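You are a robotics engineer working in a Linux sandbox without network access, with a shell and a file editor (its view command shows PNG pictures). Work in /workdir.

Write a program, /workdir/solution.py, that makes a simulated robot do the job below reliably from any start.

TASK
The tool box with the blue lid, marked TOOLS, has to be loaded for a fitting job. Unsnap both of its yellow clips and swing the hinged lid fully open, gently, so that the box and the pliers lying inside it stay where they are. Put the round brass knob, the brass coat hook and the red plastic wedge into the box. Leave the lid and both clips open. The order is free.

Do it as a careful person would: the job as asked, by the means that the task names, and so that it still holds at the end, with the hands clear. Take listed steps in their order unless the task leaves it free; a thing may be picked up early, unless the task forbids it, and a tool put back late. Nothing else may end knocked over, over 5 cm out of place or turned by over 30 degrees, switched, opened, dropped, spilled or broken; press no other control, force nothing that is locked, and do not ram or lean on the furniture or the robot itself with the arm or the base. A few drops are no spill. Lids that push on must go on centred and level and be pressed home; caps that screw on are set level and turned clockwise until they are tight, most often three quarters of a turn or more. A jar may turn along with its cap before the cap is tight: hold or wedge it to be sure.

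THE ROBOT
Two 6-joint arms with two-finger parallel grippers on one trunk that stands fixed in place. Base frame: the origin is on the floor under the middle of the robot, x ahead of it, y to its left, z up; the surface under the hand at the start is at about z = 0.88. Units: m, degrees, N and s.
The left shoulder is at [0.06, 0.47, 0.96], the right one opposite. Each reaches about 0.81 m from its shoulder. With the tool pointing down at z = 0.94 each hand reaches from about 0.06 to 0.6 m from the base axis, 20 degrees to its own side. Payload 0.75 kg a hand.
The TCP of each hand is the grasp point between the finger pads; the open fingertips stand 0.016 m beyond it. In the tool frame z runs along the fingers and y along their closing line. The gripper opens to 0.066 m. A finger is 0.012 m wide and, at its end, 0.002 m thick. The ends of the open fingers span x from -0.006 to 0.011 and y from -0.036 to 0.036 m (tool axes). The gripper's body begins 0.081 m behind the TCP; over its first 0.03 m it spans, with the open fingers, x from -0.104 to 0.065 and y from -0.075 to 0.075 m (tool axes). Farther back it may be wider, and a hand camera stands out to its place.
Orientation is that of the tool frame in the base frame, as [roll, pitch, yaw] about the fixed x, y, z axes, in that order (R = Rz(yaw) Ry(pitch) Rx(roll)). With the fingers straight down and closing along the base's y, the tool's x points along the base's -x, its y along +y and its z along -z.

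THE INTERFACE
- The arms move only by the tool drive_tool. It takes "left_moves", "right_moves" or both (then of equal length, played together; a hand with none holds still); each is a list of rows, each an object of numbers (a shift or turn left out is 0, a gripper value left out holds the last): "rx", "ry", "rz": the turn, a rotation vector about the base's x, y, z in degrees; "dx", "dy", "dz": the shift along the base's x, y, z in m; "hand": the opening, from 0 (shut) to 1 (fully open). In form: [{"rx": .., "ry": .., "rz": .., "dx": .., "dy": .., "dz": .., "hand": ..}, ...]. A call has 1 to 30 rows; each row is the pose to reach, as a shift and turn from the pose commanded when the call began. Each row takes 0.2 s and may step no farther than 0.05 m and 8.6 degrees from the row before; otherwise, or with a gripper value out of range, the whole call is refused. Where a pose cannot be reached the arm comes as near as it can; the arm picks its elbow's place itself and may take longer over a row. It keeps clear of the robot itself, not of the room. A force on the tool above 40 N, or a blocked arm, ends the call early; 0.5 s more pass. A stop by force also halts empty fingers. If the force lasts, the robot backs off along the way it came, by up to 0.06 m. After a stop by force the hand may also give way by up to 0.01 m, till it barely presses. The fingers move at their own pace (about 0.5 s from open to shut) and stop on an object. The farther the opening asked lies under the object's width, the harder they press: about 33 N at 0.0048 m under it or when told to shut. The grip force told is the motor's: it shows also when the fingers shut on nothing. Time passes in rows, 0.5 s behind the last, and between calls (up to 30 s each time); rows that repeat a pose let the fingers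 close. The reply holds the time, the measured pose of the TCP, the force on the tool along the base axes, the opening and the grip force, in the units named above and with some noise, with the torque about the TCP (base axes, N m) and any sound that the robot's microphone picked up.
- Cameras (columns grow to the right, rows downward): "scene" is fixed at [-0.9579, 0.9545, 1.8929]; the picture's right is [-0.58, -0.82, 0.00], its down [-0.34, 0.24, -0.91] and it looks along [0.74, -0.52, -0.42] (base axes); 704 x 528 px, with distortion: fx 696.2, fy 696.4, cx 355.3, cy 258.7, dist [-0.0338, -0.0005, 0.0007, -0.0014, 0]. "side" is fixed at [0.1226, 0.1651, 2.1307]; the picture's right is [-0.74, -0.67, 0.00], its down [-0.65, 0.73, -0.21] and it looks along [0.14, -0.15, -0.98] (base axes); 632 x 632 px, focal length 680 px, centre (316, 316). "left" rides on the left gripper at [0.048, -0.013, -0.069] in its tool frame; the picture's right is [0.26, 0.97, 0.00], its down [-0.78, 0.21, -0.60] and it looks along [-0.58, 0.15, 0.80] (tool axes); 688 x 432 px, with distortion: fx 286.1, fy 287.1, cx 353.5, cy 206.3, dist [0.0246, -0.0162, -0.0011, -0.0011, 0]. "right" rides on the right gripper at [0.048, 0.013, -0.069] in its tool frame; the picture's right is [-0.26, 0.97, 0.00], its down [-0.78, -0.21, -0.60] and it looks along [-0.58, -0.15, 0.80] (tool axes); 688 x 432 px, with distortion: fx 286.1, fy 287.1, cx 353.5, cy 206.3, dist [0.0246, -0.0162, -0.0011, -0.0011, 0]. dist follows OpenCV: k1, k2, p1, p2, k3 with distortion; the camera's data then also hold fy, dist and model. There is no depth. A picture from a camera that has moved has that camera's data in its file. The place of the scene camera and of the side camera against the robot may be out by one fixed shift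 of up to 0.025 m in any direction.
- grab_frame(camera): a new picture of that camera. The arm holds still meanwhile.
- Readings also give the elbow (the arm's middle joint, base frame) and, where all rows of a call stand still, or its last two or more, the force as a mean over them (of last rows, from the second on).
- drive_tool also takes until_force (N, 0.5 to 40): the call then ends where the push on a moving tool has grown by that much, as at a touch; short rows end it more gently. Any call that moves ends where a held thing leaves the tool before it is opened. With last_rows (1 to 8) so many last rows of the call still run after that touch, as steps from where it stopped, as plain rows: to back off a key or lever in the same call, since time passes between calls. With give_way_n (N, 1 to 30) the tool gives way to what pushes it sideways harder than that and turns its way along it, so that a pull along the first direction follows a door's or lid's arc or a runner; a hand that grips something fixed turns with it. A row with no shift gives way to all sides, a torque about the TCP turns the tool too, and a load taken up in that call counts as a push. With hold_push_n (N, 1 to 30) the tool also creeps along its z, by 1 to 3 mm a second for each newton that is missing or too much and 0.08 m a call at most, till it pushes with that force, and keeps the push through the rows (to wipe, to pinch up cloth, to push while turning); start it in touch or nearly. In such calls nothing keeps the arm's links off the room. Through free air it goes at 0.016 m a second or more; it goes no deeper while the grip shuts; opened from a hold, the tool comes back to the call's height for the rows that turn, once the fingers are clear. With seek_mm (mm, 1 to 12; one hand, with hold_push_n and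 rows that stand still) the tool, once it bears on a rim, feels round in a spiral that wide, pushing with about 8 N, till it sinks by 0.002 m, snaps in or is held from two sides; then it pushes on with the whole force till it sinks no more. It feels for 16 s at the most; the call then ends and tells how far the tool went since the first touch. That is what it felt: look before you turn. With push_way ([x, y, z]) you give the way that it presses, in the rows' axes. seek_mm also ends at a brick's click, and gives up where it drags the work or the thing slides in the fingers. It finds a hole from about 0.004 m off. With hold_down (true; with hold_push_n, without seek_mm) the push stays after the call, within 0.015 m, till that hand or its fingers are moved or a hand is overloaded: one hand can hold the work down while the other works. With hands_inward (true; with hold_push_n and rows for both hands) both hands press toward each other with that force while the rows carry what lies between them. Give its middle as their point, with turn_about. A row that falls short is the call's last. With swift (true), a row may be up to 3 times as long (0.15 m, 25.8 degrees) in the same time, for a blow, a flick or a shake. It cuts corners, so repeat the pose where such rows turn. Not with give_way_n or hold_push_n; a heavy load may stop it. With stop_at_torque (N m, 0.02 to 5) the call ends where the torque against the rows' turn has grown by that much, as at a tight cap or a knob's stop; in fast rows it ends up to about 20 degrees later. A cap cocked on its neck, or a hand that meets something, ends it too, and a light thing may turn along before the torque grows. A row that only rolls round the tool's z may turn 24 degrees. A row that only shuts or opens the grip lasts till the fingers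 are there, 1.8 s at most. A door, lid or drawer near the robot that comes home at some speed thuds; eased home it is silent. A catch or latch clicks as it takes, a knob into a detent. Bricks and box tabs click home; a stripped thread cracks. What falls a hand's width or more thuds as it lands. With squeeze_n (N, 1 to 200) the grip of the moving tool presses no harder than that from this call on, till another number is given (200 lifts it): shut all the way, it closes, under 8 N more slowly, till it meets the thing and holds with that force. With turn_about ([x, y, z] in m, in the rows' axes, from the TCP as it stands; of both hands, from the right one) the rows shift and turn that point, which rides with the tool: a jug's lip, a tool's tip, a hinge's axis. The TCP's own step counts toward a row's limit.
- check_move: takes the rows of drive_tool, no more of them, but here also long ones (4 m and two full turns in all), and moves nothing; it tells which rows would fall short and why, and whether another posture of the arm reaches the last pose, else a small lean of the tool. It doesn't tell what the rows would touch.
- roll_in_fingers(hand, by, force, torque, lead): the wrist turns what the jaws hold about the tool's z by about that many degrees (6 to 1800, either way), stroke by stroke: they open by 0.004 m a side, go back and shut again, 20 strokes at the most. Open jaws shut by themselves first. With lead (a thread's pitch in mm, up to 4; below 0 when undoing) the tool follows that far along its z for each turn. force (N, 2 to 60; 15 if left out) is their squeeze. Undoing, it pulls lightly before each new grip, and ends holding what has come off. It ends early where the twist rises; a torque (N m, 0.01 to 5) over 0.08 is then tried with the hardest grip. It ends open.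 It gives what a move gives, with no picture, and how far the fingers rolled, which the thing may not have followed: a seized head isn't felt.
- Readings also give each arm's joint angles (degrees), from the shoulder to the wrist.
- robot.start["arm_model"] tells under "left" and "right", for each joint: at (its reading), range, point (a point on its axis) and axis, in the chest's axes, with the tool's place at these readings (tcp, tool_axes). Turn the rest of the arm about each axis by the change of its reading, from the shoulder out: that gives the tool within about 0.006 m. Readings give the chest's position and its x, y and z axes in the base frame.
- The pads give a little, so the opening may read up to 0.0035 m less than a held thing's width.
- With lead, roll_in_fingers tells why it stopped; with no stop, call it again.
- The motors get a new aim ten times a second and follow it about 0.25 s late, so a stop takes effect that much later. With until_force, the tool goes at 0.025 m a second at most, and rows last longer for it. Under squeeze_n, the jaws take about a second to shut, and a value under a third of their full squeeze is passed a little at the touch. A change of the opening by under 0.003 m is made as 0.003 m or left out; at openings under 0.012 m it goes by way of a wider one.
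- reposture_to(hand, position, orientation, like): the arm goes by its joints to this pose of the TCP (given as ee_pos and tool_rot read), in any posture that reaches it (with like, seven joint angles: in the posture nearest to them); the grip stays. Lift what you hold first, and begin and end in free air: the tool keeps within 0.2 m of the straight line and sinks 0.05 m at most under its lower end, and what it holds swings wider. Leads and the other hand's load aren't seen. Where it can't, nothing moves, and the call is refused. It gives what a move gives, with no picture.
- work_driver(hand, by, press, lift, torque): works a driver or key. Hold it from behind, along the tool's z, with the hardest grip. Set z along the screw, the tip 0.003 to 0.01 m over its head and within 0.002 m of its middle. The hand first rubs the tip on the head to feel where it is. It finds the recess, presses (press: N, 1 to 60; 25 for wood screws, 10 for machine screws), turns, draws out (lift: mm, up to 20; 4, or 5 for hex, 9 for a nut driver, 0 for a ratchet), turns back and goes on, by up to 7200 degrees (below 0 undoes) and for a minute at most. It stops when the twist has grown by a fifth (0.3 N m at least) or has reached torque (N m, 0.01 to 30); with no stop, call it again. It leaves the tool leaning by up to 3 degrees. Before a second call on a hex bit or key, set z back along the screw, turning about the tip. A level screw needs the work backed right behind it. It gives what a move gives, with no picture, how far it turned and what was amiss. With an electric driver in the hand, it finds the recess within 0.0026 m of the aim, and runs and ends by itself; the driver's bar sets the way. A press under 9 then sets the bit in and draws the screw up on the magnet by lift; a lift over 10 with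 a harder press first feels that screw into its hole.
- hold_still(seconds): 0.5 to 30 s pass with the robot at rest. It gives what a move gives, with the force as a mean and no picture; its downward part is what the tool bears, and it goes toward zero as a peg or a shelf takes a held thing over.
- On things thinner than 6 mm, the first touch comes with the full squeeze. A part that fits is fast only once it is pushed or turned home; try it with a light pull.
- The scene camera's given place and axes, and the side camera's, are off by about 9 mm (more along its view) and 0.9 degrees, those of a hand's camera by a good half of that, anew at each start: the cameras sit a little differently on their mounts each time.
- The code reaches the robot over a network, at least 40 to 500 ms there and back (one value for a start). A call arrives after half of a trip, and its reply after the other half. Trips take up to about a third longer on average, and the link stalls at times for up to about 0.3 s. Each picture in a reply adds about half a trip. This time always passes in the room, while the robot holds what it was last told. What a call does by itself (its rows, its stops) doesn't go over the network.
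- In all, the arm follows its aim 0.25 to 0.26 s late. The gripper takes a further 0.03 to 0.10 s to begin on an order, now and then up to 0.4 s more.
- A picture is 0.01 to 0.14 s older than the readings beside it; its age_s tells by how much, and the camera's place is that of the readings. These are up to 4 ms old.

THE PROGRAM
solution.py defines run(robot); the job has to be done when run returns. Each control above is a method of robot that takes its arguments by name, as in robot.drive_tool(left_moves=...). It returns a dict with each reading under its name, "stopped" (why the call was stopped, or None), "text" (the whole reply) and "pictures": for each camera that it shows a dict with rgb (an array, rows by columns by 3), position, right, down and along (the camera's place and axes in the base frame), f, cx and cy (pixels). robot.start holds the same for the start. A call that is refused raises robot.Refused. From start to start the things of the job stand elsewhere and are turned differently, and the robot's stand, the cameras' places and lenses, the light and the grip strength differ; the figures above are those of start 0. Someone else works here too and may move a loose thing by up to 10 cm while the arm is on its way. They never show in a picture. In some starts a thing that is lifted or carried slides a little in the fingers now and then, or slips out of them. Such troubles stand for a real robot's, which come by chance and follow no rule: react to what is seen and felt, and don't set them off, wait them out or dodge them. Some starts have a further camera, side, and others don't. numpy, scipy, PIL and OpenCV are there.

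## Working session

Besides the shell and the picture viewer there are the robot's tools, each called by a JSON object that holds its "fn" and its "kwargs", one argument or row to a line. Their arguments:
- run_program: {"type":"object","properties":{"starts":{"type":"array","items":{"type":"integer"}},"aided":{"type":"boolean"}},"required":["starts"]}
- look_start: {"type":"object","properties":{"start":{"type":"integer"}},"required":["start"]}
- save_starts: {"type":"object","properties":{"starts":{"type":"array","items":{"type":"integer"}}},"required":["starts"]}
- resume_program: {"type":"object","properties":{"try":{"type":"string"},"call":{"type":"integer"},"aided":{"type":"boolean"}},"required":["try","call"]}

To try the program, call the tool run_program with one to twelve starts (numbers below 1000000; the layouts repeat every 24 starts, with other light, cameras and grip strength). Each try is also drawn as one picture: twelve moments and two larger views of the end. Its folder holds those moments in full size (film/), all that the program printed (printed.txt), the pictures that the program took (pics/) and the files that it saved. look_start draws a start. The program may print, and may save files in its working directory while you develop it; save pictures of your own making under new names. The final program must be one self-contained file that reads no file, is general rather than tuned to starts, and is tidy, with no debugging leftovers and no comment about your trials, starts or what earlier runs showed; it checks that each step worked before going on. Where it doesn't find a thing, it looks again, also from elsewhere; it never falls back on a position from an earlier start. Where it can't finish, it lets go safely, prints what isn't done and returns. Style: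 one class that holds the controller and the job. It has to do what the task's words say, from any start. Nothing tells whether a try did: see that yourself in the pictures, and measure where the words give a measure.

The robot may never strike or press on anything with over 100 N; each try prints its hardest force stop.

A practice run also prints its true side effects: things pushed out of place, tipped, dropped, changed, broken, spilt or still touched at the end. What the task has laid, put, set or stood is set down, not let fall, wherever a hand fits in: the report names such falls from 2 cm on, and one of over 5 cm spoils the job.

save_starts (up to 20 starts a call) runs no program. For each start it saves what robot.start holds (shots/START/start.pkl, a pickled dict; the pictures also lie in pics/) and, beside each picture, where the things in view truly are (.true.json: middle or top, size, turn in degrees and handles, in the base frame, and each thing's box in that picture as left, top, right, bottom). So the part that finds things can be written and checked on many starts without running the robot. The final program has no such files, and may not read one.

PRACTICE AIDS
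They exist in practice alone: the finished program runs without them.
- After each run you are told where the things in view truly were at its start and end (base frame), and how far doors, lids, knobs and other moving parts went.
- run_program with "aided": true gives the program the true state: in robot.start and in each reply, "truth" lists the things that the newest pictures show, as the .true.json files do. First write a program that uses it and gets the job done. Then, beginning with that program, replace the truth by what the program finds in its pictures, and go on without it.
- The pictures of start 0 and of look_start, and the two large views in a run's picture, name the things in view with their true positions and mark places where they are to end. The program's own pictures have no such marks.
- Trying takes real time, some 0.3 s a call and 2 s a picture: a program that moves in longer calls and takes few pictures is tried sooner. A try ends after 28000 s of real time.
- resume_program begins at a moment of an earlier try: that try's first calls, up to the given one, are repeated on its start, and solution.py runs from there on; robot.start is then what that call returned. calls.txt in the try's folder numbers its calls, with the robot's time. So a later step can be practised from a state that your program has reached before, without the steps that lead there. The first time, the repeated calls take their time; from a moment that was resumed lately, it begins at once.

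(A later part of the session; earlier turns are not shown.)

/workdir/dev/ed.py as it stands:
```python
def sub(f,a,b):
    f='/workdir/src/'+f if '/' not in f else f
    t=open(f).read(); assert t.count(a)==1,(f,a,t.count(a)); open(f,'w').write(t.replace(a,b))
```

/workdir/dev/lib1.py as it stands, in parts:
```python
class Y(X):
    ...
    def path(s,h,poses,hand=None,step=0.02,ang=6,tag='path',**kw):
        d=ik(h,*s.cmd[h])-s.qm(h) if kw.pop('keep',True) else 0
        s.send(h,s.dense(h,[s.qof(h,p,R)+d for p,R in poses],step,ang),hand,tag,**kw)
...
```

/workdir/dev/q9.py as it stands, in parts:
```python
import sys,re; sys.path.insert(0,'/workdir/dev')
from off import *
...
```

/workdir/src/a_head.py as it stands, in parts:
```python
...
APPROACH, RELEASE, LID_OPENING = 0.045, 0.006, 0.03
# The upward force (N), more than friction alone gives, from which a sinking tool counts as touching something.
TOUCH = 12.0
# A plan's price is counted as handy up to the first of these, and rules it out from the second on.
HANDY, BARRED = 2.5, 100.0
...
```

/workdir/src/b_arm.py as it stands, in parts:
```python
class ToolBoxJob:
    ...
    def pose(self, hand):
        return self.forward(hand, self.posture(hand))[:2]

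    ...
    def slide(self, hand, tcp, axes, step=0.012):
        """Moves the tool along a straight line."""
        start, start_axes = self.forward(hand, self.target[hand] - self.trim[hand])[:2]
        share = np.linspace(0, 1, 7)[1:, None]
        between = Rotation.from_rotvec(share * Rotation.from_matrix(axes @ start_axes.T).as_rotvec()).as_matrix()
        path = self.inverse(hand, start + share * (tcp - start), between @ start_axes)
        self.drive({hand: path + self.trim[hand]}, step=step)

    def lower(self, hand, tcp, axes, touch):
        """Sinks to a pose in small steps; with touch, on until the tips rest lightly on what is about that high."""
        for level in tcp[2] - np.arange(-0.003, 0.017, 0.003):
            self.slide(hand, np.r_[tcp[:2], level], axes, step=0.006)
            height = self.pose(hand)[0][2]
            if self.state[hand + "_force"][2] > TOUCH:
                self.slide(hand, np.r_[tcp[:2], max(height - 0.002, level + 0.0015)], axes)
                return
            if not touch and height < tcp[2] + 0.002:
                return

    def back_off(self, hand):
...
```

{"fn": "resume_program", "kwargs": {
  "try": "041_start979",
  "call": 136
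}}

```text
start 979: the program ran to its end; ended at 269 s after 3 calls; force stops 0; side effects: hook is still touched; picture: runs/042_start979/film.png
truly, at the start (base frame, m): tool box left latch middle [0.341, -0.003, 1.006], turned to 0.0 degrees (shut 0.0, open 90.0); tool box right latch middle [0.341, -0.243, 1.006], turned to 0.0 degrees (shut 0.0, open 90.0); tool box lid middle [0.458, -0.123, 1.048], turned to -0.0 degrees (shut 0.0, open 100.0); cabinet knob middle [0.35, -0.401, 0.892], turned -140.0 degrees; tool box middle [0.46, -0.123, 0.96], turned -90.0 degrees; coat hook middle [0.451, 0.165, 0.887], turned -173.0 degrees; levelling wedge middle [0.487, -0.467, 0.887], turned -132.0 degrees; screw cup middle [0.42, 0.437, 0.92], turned -90.0 degrees; parts cup middle [0.42, -0.61, 0.92], turned -90.0 degrees; small wire connector drawer middle [0.717, 0.428, 1.202], slid to 0.0 (shut 0.0, open 0.111); small metric fluted dowel drawer middle [0.717, 0.428, 1.1], slid to 0.0 (shut 0.0, open 0.111); tiny wire connector drawer middle [0.717, 0.524, 1.202], slid to 0.0 (shut 0.0, open 0.111); large angle bracket drawer middle [0.717, -0.432, 1.1], slid to 0.0 (shut 0.0, open 0.111); tiny metric fluted dowel drawer middle [0.717, 0.524, 1.1], slid to 0.0 (shut 0.0, open 0.111); small metric wire connector drawer middle [0.717, -0.528, 1.1], slid to 0.0 (shut 0.0, open 0.111); small door bumper drawer middle [0.717, 0.428, 1.268], slid to -0.0 (shut 0.0, open 0.111)
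truly, at the end (base frame, m): tool box left latch middle [0.341, 0.003, 1.0], turned to 90.0 degrees (shut 0.0, open 90.0); tool box right latch middle [0.341, -0.249, 1.0], turned to 90.0 degrees (shut 0.0, open 90.0); tool box lid middle [0.591, -0.123, 1.143], turned to 100.0 degrees (shut 0.0, open 100.0); cabinet knob middle [0.35, -0.401, 0.892], turned -140.0 degrees; tool box middle [0.46, -0.123, 0.96], turned -90.0 degrees; coat hook middle [0.301, 0.117, 0.907], turned -173.0 degrees; levelling wedge middle [0.487, -0.467, 0.887], turned -132.0 degrees; screw cup middle [0.42, 0.437, 0.92], turned -90.0 degrees; knobs drawer middle [0.504, 0.265, 0.762], slid to 0.0 (shut 0.0, open 0.281); large oak plug middle [0.668, 0.26, 0.96], turned -93.0 degrees; medium metric fender washer middle [0.674, 0.019, 1.022], turned 94.0 degrees; large loose tenon middle [0.687, 0.216, 1.026], turned 1.0 degrees; small wire connector drawer middle [0.717, 0.428, 1.202], slid to 0.0 (shut 0.0, open 0.111); tiny wire connector drawer middle [0.717, 0.524, 1.202], slid to 0.0 (shut 0.0, open 0.111); large barrel nut drawer middle [0.717, 0.094, 0.902], slid to 0.0 (shut 0.0, open 0.111); small metric fluted dowel drawer middle [0.717, 0.428, 1.1], slid to 0.0 (shut 0.0, open 0.111)
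truly, parts that move: tool box left latch turns from 0 (shut) to 90 (open) degrees: 0 at the start, 0 to 90 on the way, 90 at the end; tool box right latch turns from 0 (shut) to 90 (open) degrees: 0 at the start, 0 to 90 on the way, 90 at the end; tool box lid turns from 0 (shut) to 100 (open) degrees: -0 at the start, -0 to 100 on the way, 100 at the end; small wire connector drawer slides from 0 (shut) to 111 (open) mm: 0 at the start, 0 to 0 on the way, 0 at the end; small metric fluted dowel drawer slides from 0 (shut) to 111 (open) mm: 0 at the start, 0 to 0 on the way, 0 at the end; tiny wire connector drawer slides from 0 (shut) to 111 (open) mm: 0 at the start, 0 to 0 on the way, 0 at the end; large angle bracket drawer slides from 0 (shut) to 111 (open) mm: 0 at the start, 0 to 0 on the way, 0 at the end; tiny metric fluted dowel drawer slides from 0 (shut) to 111 (open) mm: 0 at the start, 0 to 0 on the way, 0 at the end
[0.2988, 0.1167, 0.9179] 0.0457 30.0 None
```

```bash
cd /workdir; cat src/*.py > solution.py; python3 -c "
import cv2,numpy as np,glob
d=sorted(glob.glob('runs/042_*'))[0]
ims=[cv2.resize(cv2.imread(f'{d}/hold{n}.png')[90:290,220:490],None,fx=2.2,fy=2.2,interpolation=cv2.INTER_CUBIC) for n in (0,1)]
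cv2.imwrite('m.png',np.hstack(ims))"
```

```text
(no output)
```

View /workdir/m.png

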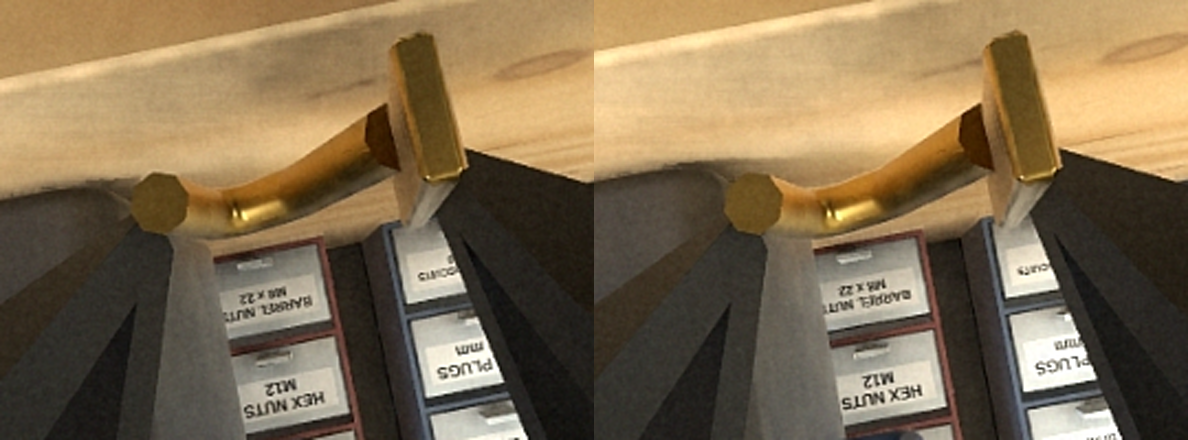

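```bash
cd /workdir; cat > /tmp/e7.py <<'E'
import sys; sys.path.insert(0,'/workdir/dev')
from ed import sub
sub('a_head.py','''# The upward force (N), more than friction alone gives, from which a sinking tool counts as touching something.
TOUCH = 12.0
''','''# The upward force (N) from which a sinking tool counts as touching something, and an arm's greatest stiffness (N/m).
TOUCH, STIFFNESS = 12.0, 3000.0
''')
sub('b_arm.py','''            height = self.pose(hand)[0][2]
            if self.state[hand + "_force"][2] > TOUCH:
                self.slide(hand, np.r_[tcp[:2], max(height - 0.002, level + 0.0015)], axes)
                return
            if not touch and height < tcp[2] + 0.002:
                return
''','''            excess = self.state[hand + "_force"][2] - TOUCH
            if excess > 0:
                # The tips stay down, for a deep grasp, but must be free to slide as the fingers shut.
                self.slide(hand, np.r_[tcp[:2], level + excess / STIFFNESS + 0.0008], axes)
                return
            if not touch and self.pose(hand)[0][2] < tcp[2] + 0.002:
                return
''')
E
python3 /tmp/e7.py; cat src/*.py dev/rec2.py > solution.py; python3 -m py_compile solution.py; cat src/*.py | awk 'length>120' | wc -l
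```

```text
0
```

{"fn": "run_program", "kwargs": {
  "starts": [979,1223,971],
  "aided": true
}}

```text
start 979: the program ran to its end; ended at 409 s after 198 calls; force stops 0; side effects: none; picture: runs/043_start979/film.png
truly, at the start (base frame, m): tool box left latch middle [0.341, -0.003, 1.006], turned to 0.0 degrees (shut 0.0, open 90.0); tool box right latch middle [0.341, -0.243, 1.006], turned to 0.0 degrees (shut 0.0, open 90.0); tool box lid middle [0.458, -0.123, 1.048], turned to -0.0 degrees (shut 0.0, open 100.0); cabinet knob middle [0.35, -0.401, 0.892], turned -140.0 degrees; tool box middle [0.46, -0.123, 0.96], turned -90.0 degrees; coat hook middle [0.451, 0.165, 0.887], turned -173.0 degrees; levelling wedge middle [0.487, -0.467, 0.887], turned -132.0 degrees; screw cup middle [0.42, 0.437, 0.92], turned -90.0 degrees; parts cup middle [0.42, -0.61, 0.92], turned -90.0 degrees; small wire connector drawer middle [0.717, 0.428, 1.202], slid to 0.0 (shut 0.0, open 0.111); small metric fluted dowel drawer middle [0.717, 0.428, 1.1], slid to 0.0 (shut 0.0, open 0.111); tiny wire connector drawer middle [0.717, 0.524, 1.202], slid to 0.0 (shut 0.0, open 0.111); large angle bracket drawer middle [0.717, -0.432, 1.1], slid to 0.0 (shut 0.0, open 0.111); tiny metric fluted dowel drawer middle [0.717, 0.524, 1.1], slid to 0.0 (shut 0.0, open 0.111); small metric wire connector drawer middle [0.717, -0.528, 1.1], slid to 0.0 (shut 0.0, open 0.111); small door bumper drawer middle [0.717, 0.428, 1.268], slid to -0.0 (shut 0.0, open 0.111)
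truly, at the end (base frame, m): tool box left latch middle [0.341, 0.002, 1.0], turned to 90.0 degrees (shut 0.0, open 90.0); tool box right latch middle [0.341, -0.25, 1.0], turned to 90.0 degrees (shut 0.0, open 90.0); tool box lid middle [0.59, -0.124, 1.143], turned to 100.0 degrees (shut 0.0, open 100.0); cabinet knob middle [0.439, -0.244, 0.897], turned 10.0 degrees; tool box middle [0.459, -0.124, 0.96], turned -90.0 degrees; coat hook middle [0.456, 0.012, 0.892], turned -95.0 degrees; levelling wedge middle [0.505, -0.236, 0.892], turned 70.0 degrees; pliers middle [0.452, -0.125, 0.893], turned -90.0 degrees; screw cup middle [0.42, 0.437, 0.92], turned -90.0 degrees; parts cup middle [0.42, -0.61, 0.92], turned -90.0 degrees; small wire connector drawer middle [0.717, 0.428, 1.202], slid to 0.0 (shut 0.0, open 0.111); large angle bracket drawer middle [0.717, -0.432, 1.1], slid to 0.0 (shut 0.0, open 0.111); tiny wire connector drawer middle [0.717, 0.524, 1.202], slid to 0.0 (shut 0.0, open 0.111); small metric wire connector drawer middle [0.717, -0.528, 1.1], slid to 0.0 (shut 0.0, open 0.111); small metric fluted dowel drawer middle [0.717, 0.428, 1.1], slid to 0.0 (shut 0.0, open 0.111); tiny metric fluted dowel drawer middle [0.717, 0.524, 1.1], slid to 0.0 (shut 0.0, open 0.111)
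truly, parts that move: tool box left latch turns from 0 (shut) to 90 (open) degrees: 0 at the start, 0 to 90 on the way, 90 at the end; tool box right latch turns from 0 (shut) to 90 (open) degrees: 0 at the start, 0 to 90 on the way, 90 at the end; tool box lid turns from 0 (shut) to 100 (open) degrees: -0 at the start, -0 to 100 on the way, 100 at the end; small wire connector drawer slides from 0 (shut) to 111 (open) mm: 0 at the start, 0 to 0 on the way, 0 at the end; small metric fluted dowel drawer slides from 0 (shut) to 111 (open) mm: 0 at the start, 0 to 0 on the way, 0 at the end; tiny wire connector drawer slides from 0 (shut) to 111 (open) mm: 0 at the start, 0 to 0 on the way, 0 at the end; large angle bracket drawer slides from 0 (shut) to 111 (open) mm: 0 at the start, 0 to 0 on the way, 0 at the end; tiny metric fluted dowel drawer slides from 0 (shut) to 111 (open) mm: 0 at the start, 0 to 0 on the way, 0 at the end
The box is open and loaded.

start 1223: the program ran to its end; ended at 323 s after 169 calls; force stops 0; side effects: none; picture: runs/043_start1223/film.png
truly, at the start (base frame, m): tool box left latch middle [0.291, 0.203, 1.006], turned to 0.0 degrees (shut 0.0, open 90.0); tool box right latch middle [0.291, -0.037, 1.006], turned to 0.0 degrees (shut 0.0, open 90.0); tool box lid middle [0.408, 0.083, 1.048], turned to -0.0 degrees (shut 0.0, open 100.0); cabinet knob middle [0.326, -0.223, 0.892], turned 89.0 degrees; tool box middle [0.41, 0.083, 0.96], turned -90.0 degrees; coat hook middle [0.313, 0.414, 0.887], turned 87.0 degrees; levelling wedge middle [0.455, -0.371, 0.887], turned 87.0 degrees; parts cup middle [0.37, -0.51, 0.92], turned -90.0 degrees; screw cup middle [0.37, 0.643, 0.92], turned -90.0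 degrees; large angle bracket middle [0.635, -0.315, 1.102], turned 9.0 degrees; medium wire connector drawer middle [0.667, 0.432, 1.202], slid to 0.0 (shut 0.0, open 0.111); small metric wire connector drawer middle [0.667, -0.428, 1.1], slid to 0.0 (shut 0.0, open 0.111); medium metric fluted dowel drawer middle [0.667, 0.432, 1.1], slid to -0.0 (shut 0.0, open 0.111); small wire connector drawer middle [0.667, 0.528, 1.202], slid to 0.0 (shut 0.0, open 0.111); large metric wire connector drawer middle [0.667, -0.524, 1.1], slid to 0.0 (shut 0.0, open 0.111); small metric fluted dowel drawer middle [0.667, 0.528, 1.1], slid to 0.0 (shut 0.0, open 0.111)
truly, at the end (base frame, m): tool box left latch middle [0.291, 0.215, 1.0], turned to 90.0 degrees (shut 0.0, open 90.0); tool box right latch middle [0.287, -0.037, 1.0], turned to 90.0 degrees (shut 0.0, open 90.0); tool box lid middle [0.538, 0.086, 1.143], turned to 100.0 degrees (shut 0.0, open 100.0); cabinet knob middle [0.472, 0.051, 0.897], turned 3.0 degrees; tool box middle [0.408, 0.088, 0.96], turned -91.0 degrees; coat hook middle [0.406, 0.221, 0.892], turned -91.0 degrees; levelling wedge middle [0.458, -0.024, 0.892], turned 87.0 degrees; pliers middle [0.4, 0.087, 0.893], turned -91.0 degrees; parts cup middle [0.37, -0.51, 0.92], turned -90.0 degrees; screw cup middle [0.37, 0.643, 0.92], turned -90.0 degrees; medium wire connector drawer middle [0.667, 0.432, 1.202], slid to 0.0 (shut 0.0, open 0.111); medium metric fluted dowel drawer middle [0.667, 0.432, 1.1], slid to -0.0 (shut 0.0, open 0.111); small wire connector drawer middle [0.667, 0.528, 1.202], slid to 0.0 (shut 0.0, open 0.111); small metric fluted dowel drawer middle [0.667, 0.528, 1.1], slid to 0.0 (shut 0.0, open 0.111); large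 angle bracket middle [0.635, -0.315, 1.102], turned 9.0 degrees; small metric wire connector drawer middle [0.667, -0.428, 1.1], slid to 0.0 (shut 0.0, open 0.111)
truly, parts that move: tool box left latch turns from 0 (shut) to 90 (open) degrees: 0 at the start, 0 to 90 on the way, 90 at the end; tool box right latch turns from 0 (shut) to 90 (open) degrees: 0 at the start, 0 to 90 on the way, 90 at the end; tool box lid turns from 0 (shut) to 100 (open) degrees: -0 at the start, -0 to 100 on the way, 100 at the end; medium wire connector drawer slides from 0 (shut) to 111 (open) mm: 0 at the start, 0 to 0 on the way, 0 at the end; small metric wire connector drawer slides from 0 (shut) to 111 (open) mm: 0 at the start, 0 to 0 on the way, 0 at the end; medium metric fluted dowel drawer slides from 0 (shut) to 111 (open) mm: -0 at the start, -0 to -0 on the way, -0 at the end; small wire connector drawer slides from 0 (shut) to 111 (open) mm: 0 at the start, 0 to 0 on the way, 0 at the end; large metric wire connector drawer slides from 0 (shut) to 111 (open) mm: 0 at the start, 0 to 0 on the way, 0 at the end
The box is open and loaded.

start 971: the program ran to its end; ended at 300 s after 167 calls; force stops 0; side effects: none; picture: runs/043_start971/film.png
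truly, at the start (base frame, m): tool box left latch middle [0.291, 0.021, 1.006], turned to 0.0 degrees (shut 0.0, open 90.0); tool box right latch middle [0.291, -0.219, 1.006], turned to 0.0 degrees (shut 0.0, open 90.0); tool box lid middle [0.408, -0.099, 1.048], turned to -0.0 degrees (shut 0.0, open 100.0); cabinet knob middle [0.281, -0.378, 0.892], turned -134.0 degrees; tool box middle [0.41, -0.099, 0.96], turned -90.0 degrees; coat hook middle [0.323, 0.25, 0.887], turned 140.0 degrees; levelling wedge middle [0.338, -0.505, 0.887], turned 7.0 degrees; screw cup middle [0.37, 0.461, 0.92], turned -90.0 degrees; parts cup middle [0.37, -0.61, 0.92], turned -90.0 degrees; large angle bracket middle [0.635, -0.415, 1.102], turned 9.0 degrees; large angle bracket middle [0.633, -0.451, 1.102], turned -172.0 degrees; small wire connector drawer middle [0.667, 0.428, 1.202], slid to 0.0 (shut 0.0, open 0.111); small metric fluted dowel drawer middle [0.667, 0.428, 1.1], slid to 0.0 (shut 0.0, open 0.111); tiny wire connector drawer middle [0.667, 0.524, 1.202], slid to 0.0 (shut 0.0, open 0.111); large angle bracket drawer middle [0.667, -0.432, 1.1], slid to 0.0 (shut 0.0, open 0.111); tiny metric fluted dowel drawer middle [0.667, 0.524, 1.1], slid to 0.0 (shut 0.0, open 0.111)
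truly, at the end (base frame, m): tool box left latch middle [0.29, 0.027, 1.0], turned to 90.0 degrees (shut 0.0, open 90.0); tool box right latch middle [0.29, -0.225, 1.0], turned to 90.0 degrees (shut 0.0, open 90.0); tool box lid middle [0.539, -0.099, 1.143], turned to 100.0 degrees (shut 0.0, open 100.0); cabinet knob middle [0.467, -0.15, 0.897], turned 165.0 degrees; tool box middle [0.409, -0.099, 0.96], turned -90.0 degrees; coat hook middle [0.425, 0.034, 0.892], turned 92.0 degrees; levelling wedge middle [0.449, -0.224, 0.892], turned -51.0 degrees; pliers middle [0.401, -0.1, 0.893], turned -90.0 degrees; screw cup middle [0.37, 0.461, 0.92], turned -90.0 degrees; parts cup middle [0.37, -0.61, 0.92], turned -90.0 degrees; large angle bracket middle [0.635, -0.415, 1.102], turned 9.0 degrees; large angle bracket middle [0.633, -0.451, 1.102], turned -172.0 degrees; large angle bracket drawer middle [0.667, -0.432, 1.1], slid to 0.0 (shut 0.0, open 0.111); small metric wire connector drawer middle [0.667, -0.528, 1.1], slid to 0.0 (shut 0.0, open 0.111); large metric shelf pin middle [0.618, -0.425, 0.959], turned 95.0 degrees; large metric wall anchor drawer middle [0.667, -0.432, 1.034], slid to -0.0 (shut 0.0, open 0.111)
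truly, parts that move: tool box left latch turns from 0 (shut) to 90 (open) degrees: 0 at the start, 0 to 90 on the way, 90 at the end; tool box right latch turns from 0 (shut) to 90 (open) degrees: 0 at the start, 0 to 90 on the way, 90 at the end; tool box lid turns from 0 (shut) to 100 (open) degrees: -0 at the start, -0 to 100 on the way, 100 at the end; small wire connector drawer slides from 0 (shut) to 111 (open) mm: 0 at the start, 0 to 0 on the way, 0 at the end; small metric fluted dowel drawer slides from 0 (shut) to 111 (open) mm: 0 at the start, 0 to 0 on the way, 0 at the end; tiny wire connector drawer slides from 0 (shut) to 111 (open) mm: 0 at the start, 0 to 0 on the way, 0 at the end; large angle bracket drawer slides from 0 (shut) to 111 (open) mm: 0 at the start, 0 to 0 on the way, 0 at the end; tiny metric fluted dowel drawer slides from 0 (shut) to 111 (open) mm: 0 at the start, 0 to 0 on the way, 0 at the end
The box is open and loaded.
```

```bash
cd /workdir; cat src/*.py > solution.py; for d in runs/043_start*; do echo == $d; grep -E " mv . take| take \[|stopped in" $d/log.txt | sed -E 's/ +/ /g; s/ box \[.*//; s/\[.stops so far.*//; s/ q \[.*//' | cut -c1-135 | awk '/take \[./ && !/ mv /{if($0 !~ /knob/)for(i=(n>3?n-3:0);i<n;i++)print b[i]; print; n=0; next}{b[n++]=$0}'; done
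```

```text
== runs/043_start1223
 188.1 mv r take [ 0.4559 -0.375 0.8947] err [0.6 0.5 3.7] F [1.2, 1.3, 17.2] w 0.0659
 189.2 mv r take [ 0.4558 -0.3749 0.8947] err [0.5 0.6 1.2] F [-7.3, -0.9, 1.7] w 0.0659
 190.9 mv r take [ 0.4564 -0.376 0.8947] err [ 1.1 -0.5 1.2] F [-2.9, 0.3, 1.1] w 0.0409
 190.9 take ['wedge']
 238.8 take ['knob']
 291.6 mv l take [0.3048 0.4118 0.8944] err [0. 0. 3.4] F [1.8, 4.8, 22.8] w 0.0659
 292.7 mv l take [0.3051 0.4125 0.8951] err [ 0.3 0.7 -0.4] F [0.6, 0.7, -8.7] w 0.0659
 294.5 mv l take [0.306 0.4127 0.8956] err [1.2 0.9 0.1] F [7.0, 2.5, 0.2] w 0.0452
 294.5 take ['coat hook']
== runs/043_start971
 175.1 mv l take [0.3326 0.2387 0.8966] err [ 1.5 -1.5 3.1] F [3.3, -3.5, 17.9] w 0.0659
 176.1 mv l take [0.3326 0.2386 0.8967] err [ 1.5 -1.6 0.4] F [0.1, 1.4, -4.7] w 0.0659
 177.6 mv l take [0.3325 0.2382 0.897 ] err [ 1.4 -2. 0.7] F [-4.1, 3.1, 0.1] w 0.0456
 177.6 take ['coat hook']
 224.2 mv r take [ 0.3152 -0.508 0.8993] err [1.1 0.1 1.9] F [-5.5, -2.2, 15.8] w 0.0656
 225.3 mv r take [ 0.3149 -0.5079 0.8995] err [0.8 0.1 0. ] F [1.6, -0.7, -5.7] w 0.0656
 226.8 mv r take [ 0.3161 -0.5067 0.9009] err [2. 1.3 1.4] F [4.9, 0.8, -0.3] w 0.041
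 226.8 take ['wedge']
 273.5 take ['knob']
== runs/043_start979
 205.3 mv l take [0.4535 0.1742 0.9064] err [-0.7 -3.3 14.9] F [1.8, 1.7, 10.9] w 0.0
 206.2 mv l take [0.4543 0.1736 0.9063] err [ 0.1 -4. 17.8] F [1.3, 1.7, 13.8] w 0.0
 207.1 mv l take [0.4543 0.1735 0.9064] err [ 0.1 -4.1 16.4] F [4.1, 0.1, 8.7] w 0.0
 207.1 take ['coat hook']
 262.4 mv r take [0.3334 0.1271 0.898 ] err [-2. 2.2 15.1] F [-1.6, 14.6, 14.1] w 0.0661
 263.3 mv r take [0.3327 0.1273 0.8978] err [-2.6 2.4 13.4] F [-2.1, 11.9, 9.2] w 0.0661
 264.9 mv r take [0.3355 0.1275 0.8976] err [ 0.2 2.6 13.2] F [-1.1, 5.9, 6.8] w 0.0457
 264.9 take ['coat hook']
 327.4 mv r take [ 0.4925 -0.4562 0.8953] err [1.3 2.1 4.3] F [10.0, -1.1, 18.0] w 0.0661
 328.5 mv r take [ 0.4921 -0.456 0.8956] err [0.9 2.3 1.8] F [-10.1, -0.3, -4.6] w 0.0657
 330.1 mv r take [ 0.4932 -0.4558 0.8957] err [2. 2.5 2. ] F [8.9, -0.8, 3.5] w 0.0409
 330.1 take ['wedge']
 381.5 take ['knob']
```

```bash
cd /workdir && cmp solution.py <(cat src/*.py) && echo same; wc -l solution.py; awk 'length>120' solution.py | wc -l; python3 -m pyflakes solution.py 2>&1 | head; ls; ls runs | tail -20
```

```text
same
1180 solution.py
0
python3.13: No module named pyflakes
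__pycache__
dev
final_024.py
final_030.py
final_032.py
final_038.py
m.png
m972.png
pics
runs
shots
solution.py
src
src_017
src_019
src_020
src_024
src_032
src_038
start0
038_start1202
038_start1204
038_start1206
038_start1210
038_start1211
038_start1212
038_start1214
038_start1216
038_start1219
038_start1221
038_start1223
039_start1223
040_start1223
040_start979
040_start994
041_start979
042_start979
043_start1223
043_start971
043_start979
```

```bash
cd /workdir && cat solution.py | sed -n 1,420p
```

```text
"""Opens the tool box with the blue lid and sets the knob, the coat hook and the wedge into it.

Lengths are in metres and angles in radians, in the robot's base frame. The box's own frame has
its origin on the bench under its middle, x toward the hinge and y along the hinge.
"""
import contextlib
import itertools

import cv2
import numpy as np
from scipy.sparse.csgraph import dijkstra
from scipy.spatial.transform import Rotation

DEG = np.pi / 180
X, Y, Z = np.eye(3)
HANDS, SIDES = ("left", "right"), {1: "left", -1: "right"}
# The bench's height, its depth from the front edge to the drawers' handles, and how far those stand out.
BENCH, BENCH_DEPTH, HANDLE_DEPTH = 0.88, 0.325, 0.024
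LOAD = ("wedge", "coat hook", "knob")
# The last stretch toward a thing, what each finger opens to let go of it, and the opening that lifts the lid.
APPROACH, RELEASE, LID_OPENING = 0.045, 0.006, 0.03
# The upward force (N) from which a sinking tool counts as touching something, and an arm's greatest stiffness (N/m).
TOUCH, STIFFNESS = 12.0, 3000.0
# A plan's price is counted as handy up to the first of these, and rules it out from the second on.
HANDY, BARRED = 2.5, 100.0

# The arms. A posture is six joint angles, counted the same way round on both arms.
UPPER_ARM = np.array([0.06, 0.0, 0.3])
FOREARM, WRIST_TO_TCP, TIP, FULL_OPENING = 0.3, 0.1997, 0.016, 0.066
WRIST_TO_TOOL, DOWN = np.array([Z, Y, -X]), np.array([-X, Y, -Z])
LOWEST = np.array([-170, -98, 16, -165, 14, -168]) * DEG
HIGHEST = np.array([170, 66, 160, 165, 120, 168]) * DEG
# With the elbow straighter than this, the joints' friction shows as large forces and errors of height.
STRETCHED = 55 * DEG
MIRROR = {"left": np.ones(6), "right": np.array([-1, 1, 1, -1, 1, -1])}
REST = np.array([0, -19, 91, 0, 109, 0]) * DEG
SURVEY = np.array([
    [90, -60, 130, -75, 90, -90], [40, -25, 85, -60, 110, -95], [10, -15, 65, -60, 110, -60],
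    [-25, -20, 105, -70, 35, -75], [-55, -20, 105, 5, 30, -65], [-65, 0, 85, 55, 80, -95],
    [-60, 0, 50, 15, 95, -60], [-55, -30, 100, 30, 90, 10], [-85, -10, 100, 85, 90, 90]]) * DEG
# What a joint trails its order by: against the way that it turns, and by the arm's weight.
FRICTION = np.array([0.2, 0.65, 0.4, 0.25, 0.05, 0.1]) * DEG
SAG, SAG_BY_REACH = np.array([0, 0, -0.3, 0, 0, 0]) * DEG, np.array([0, -1.6, 0, 0, 0, 0]) * DEG
# Likely size of an arm's errors: six joint zeros, then the shift and turn of its camera's mount.
ERROR_SPREAD = np.r_[np.array([0.6, 0.6, 0.6, 2.5, 2.5, 2.5]) * DEG, [0.006] * 3, [0.6 * DEG] * 3]
# The gripper as spheres (x, y, z, radius) in the tool frame; a finger's y counts from its pad.
FINGER = np.array([[x, 0.001 + 0.22 * back, TIP - back, 0.001 + 0.22 * back]
                   for back in (0.001, 0.008, 0.016, 0.027, 0.04, 0.058, 0.078) for x in (-0.005, 0.007)])
PALM = np.array([[x, y, -0.096, 0.016] for x in (-0.01, 0.01) for y in np.linspace(-0.06, 0.06, 7)]
                + [[0.046, y, -0.078, 0.019] for y in (-0.014, 0.014)] + [[0.03, 0, -0.098, 0.022]]
                + [[-0.083, y, -0.106, 0.026] for y in (-0.008, 0.008)] + [[-0.05, 0, -0.112, 0.026]]
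                + [[0, 0, z, 0.036] for z in (-0.125, -0.15, -0.175)])

# The tool box.
HALF_DEPTH, HALF_LENGTH, HEIGHT, WALL = 0.1, 0.1925, 0.16, 0.005
HINGE = np.array([0.104, 0.0, HEIGHT])
LID_RADIUS, LID_THICKNESS = 0.208, 0.016
# The lid's angle at its stop, and the one from which a hand can pass it.
LID_OPEN, LID_CLEAR = 100 * DEG, 75 * DEG
TAB_RADIUS, TAB_STEP = 0.229, 0.009
CLIP_PIVOT, CLIP_OPEN, FIN_FRONT = np.array([-0.116, 0.12, 0.12]), 90 * DEG, -0.139


def unit(vector):
    return vector / np.linalg.norm(vector, axis=-1, keepdims=True)


def turn(axis, angle):
    """Rotation matrices about the x (0), y (1) or z (2) axis."""
    i, j = (axis + 1) % 3, (axis + 2) % 3
    matrix = np.zeros(np.shape(angle) + (3, 3))
    matrix[..., axis, axis] = 1
    matrix[..., i, i] = matrix[..., j, j] = np.cos(angle)
    matrix[..., j, i], matrix[..., i, j] = np.sin(angle), -np.sin(angle)
    return matrix


def frame(z, x):
    """The axes with z as given and x as near as can be to the given one."""
    z = unit(z)
    y = unit(np.cross(z, x))
    return np.stack([np.cross(y, z), y, z], axis=-1)


def flip(matrix):
    return np.swapaxes(matrix, -1, -2)


def apply(matrix, vector):
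    return (matrix @ np.asarray(vector)[..., None])[..., 0]


def grid(*ranges):
    return np.array(list(itertools.product(*ranges)), float)


def block(low, high, origin=np.zeros(3), axes=np.eye(3)):
    """A cuboid (middle, axes, half sizes) from two corners given in some frame."""
    low, high = np.array(low, float), np.array(high, float)
    return origin + axes @ (low + high) / 2, axes, abs(high - low) / 2


def distance_to(blocks, points):
    """The signed distance from each point to the nearest of the cuboids."""
    nearest = np.full(points.shape[:-1], np.inf)
    for middle, axes, half in blocks:
        x, y, z = np.moveaxis(abs((points - middle) @ axes) - half, -1, 0)
        outside = np.sqrt(np.maximum(x, 0) ** 2 + np.maximum(y, 0) ** 2 + np.maximum(z, 0) ** 2)
        nearest = np.minimum(nearest, outside + np.minimum(np.maximum(np.maximum(x, y), z), 0))
    return nearest


def price(*concerns):
    """Concerns run from 0 (none) to 1 (the most allowed); any beyond that makes the price exceed BARRED."""
    concerns = np.maximum(np.broadcast_arrays(*concerns), 0)
    return (concerns ** 2).sum(0) + BARRED * (concerns.max(0) > 1)


def corners(cuboid, margin=0.0):
    middle, axes, half = cuboid
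    return middle + grid(*[(-1, 1)] * 3) * (half + margin) @ axes.T


def lathe(*profile):
    """The convex parts of a round body, from (radius, height) along its axis."""
    rings = [turn(2, np.arange(12) * 30 * DEG) @ [radius, 0, height] for radius, height in profile]
    return [np.vstack(pair) for pair in zip(rings, rings[1:])]


def bent_rod(radius, *bends):
    ball = radius * unit(np.delete(grid(*[(-1, 0, 1)] * 3), 13, axis=0))
    return [np.vstack([a + ball, b + ball]) for a, b in zip(bends, bends[1:])]


def resting(parts, axis=0, degrees=0):
    """The parts turned over and set on the ground."""
    parts = [part @ turn(axis, degrees * DEG).T for part in parts]
    return [part - Z * np.vstack(parts)[:, 2].min() for part in parts]


# Shapes are lists of convex parts.
LID = [block([-0.204, -0.197, 0.003], [-0.007, 0.197, 0.015]), block([-0.228, -0.039, 0.01], [-0.204, 0.039, 0.015])]
CLIP = [block([-0.004, -0.006, -0.034], [0.005, 0.006, 0.056]), block([-0.02, -0.002, -0.03], [-0.003, 0.002, 0.023]),
        block([-0.003, -0.006, 0.05], [0.013, 0.006, 0.055])]
CUP = lathe((0.04, 0), (0.05, 0.08))
KNOB = lathe((0.0125, 0), (0.0145, 0.004), (0.005, 0.0135), (0.0045, 0.022), (0.0085, 0.025))
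HOOK = [corners(block([-0.0265, -0.0255, 0], [0.0315, -0.0225, 0.016]))] + bent_rod(
    0.0045, (0.0075, -0.022, 0.007), (-0.018, -0.003, 0.005), (-0.023, 0.0085, 0.005),
    (-0.018, 0.0145, 0.0045), (0, 0.0155, 0.0045))
WEDGE = [np.array([[x, y, z] for y in (-0.021, 0.021)
                   for x, z in ((-0.045, 0), (-0.045, 0.015), (0.045, 0.002), (0.045, 0))])]
PLIERS = [np.array([[0.02, -0.015, 0], [0.093, 0.015, 0.016]])] + [part for side in (1, -1) for part in bent_rod(
    0.0065, (-0.08, side * 0.021, 0.0065), (-0.03, side * 0.0205, 0.0065), (0.012, side * 0.014, 0.0065))]
# Each thing's colour and the ways it can lie, each with its grasp, which closes along y: x, y and height of
# the contact, height of the fingertips, width, whether it is round seen from above, and its height there.
THINGS = {
    "wedge": ("red", [(WEDGE, (-0.012, 0, 0.006, 0.0005, 0.042, False, 0.01)),
                      (resting(WEDGE, 0, 90), (-0.02, -0.006, 0.03, 0.02, 0.012, False, 0.042))]),
    "coat hook": ("brass", [(HOOK, (-0.008, -0.003, 0.006, 0.0, 0.045, False, 0.007)),
                            ([part * [1, -1, 1] for part in HOOK], (-0.008, 0.003, 0.006, 0.0, 0.045, False, 0.007)),
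                            (resting(HOOK, 0, 94), (-0.012, -0.006, 0.04, 0.022, 0.009, False, 0.045))]),
    "knob": ("brass", [(KNOB, (0, 0, 0.024, 0.012, 0.018, True, 0.024)),
                       (resting(KNOB, 1, 106), (0.004, 0, 0.014, 0.003, 0.03, False, 0.028)),
                       (resting(KNOB, 1, 180), (0, 0, 0.02, 0.008, 0.03, True, 0.024))]),
    "pliers": ("red", [(PLIERS, None)])}
# A colour passes tests on log(red / green) and log(blue / green) against white: weights, threshold, softness.
COLOURS = {"blue": [(-1, 1, 0.35, 0.15)], "red": [(1, 0.5, 0.45, 0.2)],
           "yellow": [(-1.4, -1, 0.45, 0.2), (1, 0, 0.0, 0.05)], "brass": [(-1.4, -1, 0.14, 0.07), (1, 0, -0.03, 0.05)]}


class ToolBoxJob:
    """The controller and the job. A step that cannot be carried out raises RuntimeError."""

    def __init__(self, robot):
        self.robot = robot
        self.state = robot.start
        self.random = np.random.default_rng(0)
        chest = np.array(self.state["chest position"])
        self.shoulder = {hand: chest + self.state["arm_model"][hand]["point"][1] for hand in HANDS}
        self.error = {hand: np.zeros(12) for hand in HANDS}
        self.aim = {hand: self.motors(hand) for hand in HANDS}
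        self.target = dict(self.aim)
        self.lean = {hand: np.zeros(6) for hand in HANDS}
        self.trim = {hand: np.zeros(6) for hand in HANDS}
        self.load = {hand: np.zeros((0, 4)) for hand in HANDS}
        self.white = {}
        self.wall = None
        self.box = None
        self.sightings = []
        self.lid = 0.0
        self.clips = dict.fromkeys(SIDES, 0.0)
        self.cups = []
        self.found = {}
        self.held = None

    # ---------------------------------------------------------------- kinematics

    def forward(self, hand, posture):
        """TCP, tool axes, elbow and wrist for one posture or an array of them."""
        q = np.moveaxis(posture, -1, 0)
        upper = turn(2, q[0]) @ turn(1, q[1])
        fore = upper @ turn(1, q[2] - np.pi / 2)
        axes = fore @ turn(0, q[3]) @ turn(1, q[4]) @ turn(0, q[5]) @ WRIST_TO_TOOL
        elbow = self.shoulder[hand] + upper @ UPPER_ARM
        wrist = elbow + FOREARM * fore[..., 0]
        return wrist + WRIST_TO_TCP * axes[..., 2], axes, elbow, wrist

    def inverse(self, hand, tcp, axes):
        """The postures for tool poses; for a pose out of reach the arm is left stretched."""
        x, y, z = np.moveaxis(tcp - WRIST_TO_TCP * axes[..., 2] - self.shoulder[hand], -1, 0)
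        out, upper = np.hypot(x, y), np.linalg.norm(UPPER_ARM)
        span = np.hypot(out, z)
        bend = np.arccos(np.clip((upper ** 2 + span ** 2 - FOREARM ** 2) / (2 * upper * span), -1, 1))
        swing, lift = np.arctan2(y, x), np.arctan2(out, z) - bend - np.arctan2(UPPER_ARM[0], UPPER_ARM[2])
        elbow = turn(1, lift) @ UPPER_ARM
        pitch = np.arctan2(elbow[..., 2] - z, out - elbow[..., 0])
        m = flip(turn(2, swing) @ turn(1, pitch)) @ axes @ WRIST_TO_TOOL.T
        return np.stack([swing, lift, pitch - lift + np.pi / 2, np.arctan2(m[..., 1, 0], -m[..., 2, 0]),
                         np.arccos(np.clip(m[..., 0, 0], -1, 1)), np.arctan2(m[..., 0, 1], m[..., 0, 2])], -1)

    @staticmethod
    def slack(posture):
        """How far postures keep from the joint limits and from folding the hand onto the forearm."""
        limits = np.minimum(posture - LOWEST, HIGHEST - posture).min(-1)
        return np.minimum(limits, np.maximum(140 * DEG - abs(posture[..., 5]), 90 * DEG - posture[..., 4]))

    def motors(self, hand):
        axes = Rotation.from_euler("xyz", self.state[hand + "_tool_rot"], degrees=True).as_matrix()
        return self.inverse(hand, np.array(self.state[hand + "_ee_pos"]), axes)

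    def posture(self, hand):
        return self.motors(hand) + self.error[hand][:6]

    def pose(self, hand):
        return self.forward(hand, self.posture(hand))[:2]

    def width(self, hand):
        return self.state[hand + "_width"]

    # ---------------------------------------------------------------- room to move

    def box_frame(self, box=None):
        x, y, yaw = self.box if box is None else box
        return np.array([x, y, BENCH]), turn(2, yaw)

    def lid_frame(self, angle, box=None):
        origin, axes = self.box_frame(box)
        return origin + axes @ HINGE, axes @ turn(1, angle)

    def box_blocks(self):
        """The walls, handles, clips and lid of the box."""
        place, blocks = self.box_frame(), []
        for side in SIDES:
            clip_top = 0.13 if self.clips[side] > 75 * DEG else 0.178
            blocks += [
                block([side * (HALF_DEPTH - WALL), -HALF_LENGTH, 0], [side * HALF_DEPTH, HALF_LENGTH, HEIGHT], *place),
                block([-HALF_DEPTH, side * (HALF_LENGTH - WALL), 0], [HALF_DEPTH, side * HALF_LENGTH, HEIGHT], *place),
                block([-0.055, side * HALF_LENGTH, 0.105], [0.055, side * 0.246, 0.119], *place),
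                block([FIN_FRONT, side * 0.085, 0.085], [-HALF_DEPTH, side * 0.178, clip_top], *place)]
        place = self.lid_frame(self.lid)
        return blocks + [block([-LID_RADIUS, -0.196, 0], [0, 0.196, LID_THICKNESS], *place),
                         block([-TAB_RADIUS, -0.04, TAB_STEP], [-LID_RADIUS, 0.04, LID_THICKNESS], *place)]

    def room_blocks(self, without=None):
        """The drawer fronts, the robot's own stand and whatever is on the bench beside the box."""
        blocks = [block([self.wall, -2, 0], [2, 2, 2]), block([-0.3, -0.04, 0], [-0.08, 0.04, 2])]
        blocks += [block([-0.14, -0.09, -0.2], [0.08, 0.09, 0.02], self.shoulder[hand]) for hand in HANDS]
        for x, y in self.cups:
            blocks += [block([-0.05, -0.029, 0], [0.05, 0.029, 0.08], np.array([x, y, BENCH]), turn(2, angle * DEG))
                       for angle in (0, 60, 120)]
        return blocks + [cuboid for name in self.found if name != without for cuboid in self.thing_blocks(name)]

    def clearance(self, hand, postures, blocks, opening=FULL_OPENING, tips_down=False):
        """The least gap to the blocks and the bench in each posture; tips_down lets the tips touch the bench."""
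        finger = FINGER + [0, opening / 2, 0, 0]
        spheres = np.vstack([PALM, finger, finger * [1, -1, 1, 1], self.load[hand]])
        tcp, axes, elbow, wrist = self.forward(hand, postures)
        forearm = wrist[:, None] + (elbow - wrist)[:, None] * np.linspace(0, 1, 7)[:, None]
        centres = np.concatenate([forearm, tcp[:, None] + spheres[:, :3] @ flip(axes)], axis=1)
        radii = np.r_[np.full(7, 0.04), spheres[:, 3]]
        height = (centres[..., 2] - radii - BENCH)[:, :7 + len(PALM) if tips_down else None]
        return np.minimum((distance_to(blocks, centres) - radii).min(1), height.min(1))

    def route(self, hand, goal):
        """Postures that lead from the present one to the goal, well clear of everything."""
        blocks, start = self.room_blocks() + self.box_blocks(), self.posture(hand)
        ends = np.array([start, goal])
        end_gaps, end_slack = self.clearance(hand, ends, blocks, self.width(hand)), min(self.slack(ends).min(), 0)
        end_tcps, end_axes = self.forward(hand, ends)[:2]

        def free(a, b):
            path = np.linspace(a, b, 3 + int(abs(b - a).max() / (2 * DEG)))
            away = np.linalg.norm(self.forward(hand, path)[0][:, None] - end_tcps, axis=2)
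            needed = np.minimum((end_gaps - 0.25 * abs(end_gaps) - 0.002 + 0.2 * away).min(1), 0.035)
            return (self.slack(path).min() >= end_slack - 1e-6
                    and (self.clearance(hand, path, blocks, self.width(hand)) >= needed).all())

        if free(start, goal):
            return [goal]
        shifts = grid((0, -0.04, -0.09), (0,), (0, 0.05, 0.1, 0.16, 0.22))[1:, None]
        raised = self.inverse(hand, end_tcps + shifts, end_axes).reshape(-1, 6)
        # A load is kept over the bench, and low.
        hindmost, ceiling = (end_tcps[:, 0].min() - 0.01, end_tcps[:, 2].max()) if len(self.load[hand]) else (-9, 9)
        for spread in (15 * DEG, 30 * DEG):
            strewn = start + (goal - start) * self.random.random((250, 1)) + self.random.normal(0, spread, (250, 6))
            nodes = np.vstack([raised, REST, strewn])
            nodes = nodes[self.forward(hand, nodes)[0][:, 0] > hindmost]
            nodes = nodes[(self.slack(nodes) > 0) & (self.clearance(hand, nodes, blocks, self.width(hand)) > 0.02)]
            nodes = np.vstack([ends, nodes[:70]])
            toll = 0.15 + 5 * np.maximum(self.forward(hand, nodes)[0][:, 2] - ceiling, 0)
            cost = toll[:, None] + toll + np.linalg.norm((nodes[:, None] - nodes) * [2, 2, 2, 1, 1, 0.5], axis=2)
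            checked = {}
            while True:
                before = dijkstra(cost, indices=1, return_predecessors=True)[1]
                if before[0] < 0:
                    break
                chain = [0]
                while chain[-1] != 1:
                    chain.append(before[chain[-1]])
                for i, j in zip(chain, chain[1:]):
                    if (i, j) not in checked:
                        checked[i, j] = checked[j, i] = free(nodes[i], nodes[j])
                    if not checked[i, j]:
                        cost[i, j] = cost[j, i] = 0
                        break
                else:
                    return list(nodes[chain[1:]])
        raise RuntimeError(f"the {hand} arm has no free way")

    # ---------------------------------------------------------------- moving

    def borne(self, hand, postures):
        """The motor postures under which the arm, sagging, takes these postures."""
        reach = np.linalg.norm((self.forward(hand, postures)[3] - self.shoulder[hand])[..., :2], axis=-1)
        return postures - self.error[hand][:6] + SAG + reach[..., None] * SAG_BY_REACH

    def orders(self, hand, path):
        """Motor postures that bring the soft, sticky joints along a path, in twenty steps to each leg."""
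        legs = zip([self.target[hand], *path], path)
        postures = np.vstack([self.target[hand]] + [np.linspace(a, b, 21)[1:] for a, b in legs])
        leans = [self.lean[hand]]
        for change in np.diff(postures, axis=0):
            leans.append(np.clip(leans[-1] + change / (0.15 * DEG), -1, 1))
        self.target[hand], self.lean[hand] = postures[-1], leans[-1]
        return np.vstack([self.aim[hand], (self.borne(hand, postures) + FRICTION * leans)[1:]])

    def drive(self, paths, opening=None, step=0.035):
        """Moves one hand or both through postures."""
        orders, effort = {hand: self.orders(hand, path) for hand, path in paths.items()}, 1e-6
        for hand, motors in orders.items():
            tcp, axes = self.forward(hand, motors)[:2]
            turned = Rotation.from_matrix(axes[1:] @ flip(axes[:-1])).magnitude()
            effort = np.maximum(effort, np.max([np.linalg.norm(np.diff(tcp, axis=0), axis=1) / step, turned / (7 * DEG),
                                                abs(np.diff(motors, axis=0)).max(1) / (9 * DEG)], axis=0))
        clock = np.r_[0, np.cumsum(effort)]
        ticks = np.linspace(0, clock[-1], int(np.ceil(clock[-1])) + 1)[1:]
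        grip = {} if opening is None else {"hand": float(np.clip(opening / FULL_OPENING, 0, 1))}
        for part in np.array_split(ticks, int(np.ceil(len(ticks) / 25))):
            moves = {}
            for hand, motors in orders.items():
                rows = np.stack([np.interp(part, clock, joint) for joint in motors.T], axis=1)
                tcp, axes = self.forward(hand, np.vstack([self.aim[hand], rows]))[:2]
                values = np.c_[tcp - tcp[0], Rotation.from_matrix(axes @ axes[0].T).as_rotvec(degrees=True)][1:]
                moves[hand + "_moves"] = [dict(zip(("dx", "dy", "dz", "rx", "ry", "rz"), row), **grip)
                                          for row in values.tolist()]
                self.aim[hand] = rows[-1]
            try:
                self.state = self.robot.drive_tool(**moves)
                trouble = self.state["stopped"]
            except self.robot.Refused as refusal:
                trouble = f"refused: {refusal}"
            if trouble:
                for hand in paths:
                    self.target[hand], self.trim[hand] = self.posture(hand), np.zeros(6)
                    self.aim[hand], self.lean[hand] = self.borne(hand, self.target[hand]), np.zeros(6)
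                raise RuntimeError(f"a move was {trouble}")

    def grip(self, hand, opening):
        self.drive({hand: [self.target[hand]]}, opening)
        return self.width(hand)

    def park(self, hand):
        if abs(self.target[hand] - REST).max() > 1 * DEG:
            self.drive({hand: self.route(hand, REST)})

    def travel(self, hand, goal):
        """Moves a hand through free air, with the other one out of its way."""
        self.park(HANDS[hand == "left"])
        self.trim[hand] = np.zeros(6)
        self.drive({hand: self.route(hand, goal)})

    def settle(self, hand, tcp, axes, within=0.0015):
        """Takes up what the soft joints have left between the tool and a pose in free air."""
        goal = self.inverse(hand, tcp, axes)
        for _ in range(3):
            if np.linalg.norm(self.pose(hand)[0] - tcp) < within:
                break
            self.trim[hand] = np.clip(self.target[hand] - self.posture(hand), -2.5 * DEG, 2.5 * DEG)
            self.drive({hand: [goal + self.trim[hand]]})

    def slide(self, hand, tcp, axes, step=0.012):
        """Moves the tool along a straight line."""
        start, start_axes = self.forward(hand, self.target[hand] - self.trim[hand])[:2]
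        share = np.linspace(0, 1, 7)[1:, None]
        between = Rotation.from_rotvec(share * Rotation.from_matrix(axes @ start_axes.T).as_rotvec()).as_matrix()
        path = self.inverse(hand, start + share * (tcp - start), between @ start_axes)
        self.drive({hand: path + self.trim[hand]}, step=step)

    def lower(self, hand, tcp, axes, touch):
        """Sinks to a pose in small steps; with touch, on until the tips rest lightly on what is about that high."""
        for level in tcp[2] - np.arange(-0.003, 0.017, 0.003):
            self.slide(hand, np.r_[tcp[:2], level], axes, step=0.006)
            excess = self.state[hand + "_force"][2] - TOUCH
            if excess > 0:
                # The tips stay down, for a deep grasp, but must be free to slide as the fingers shut.
                self.slide(hand, np.r_[tcp[:2], level + excess / STIFFNESS + 0.0008], axes)
                return
            if not touch and self.pose(hand)[0][2] < tcp[2] + 0.002:
                return
```

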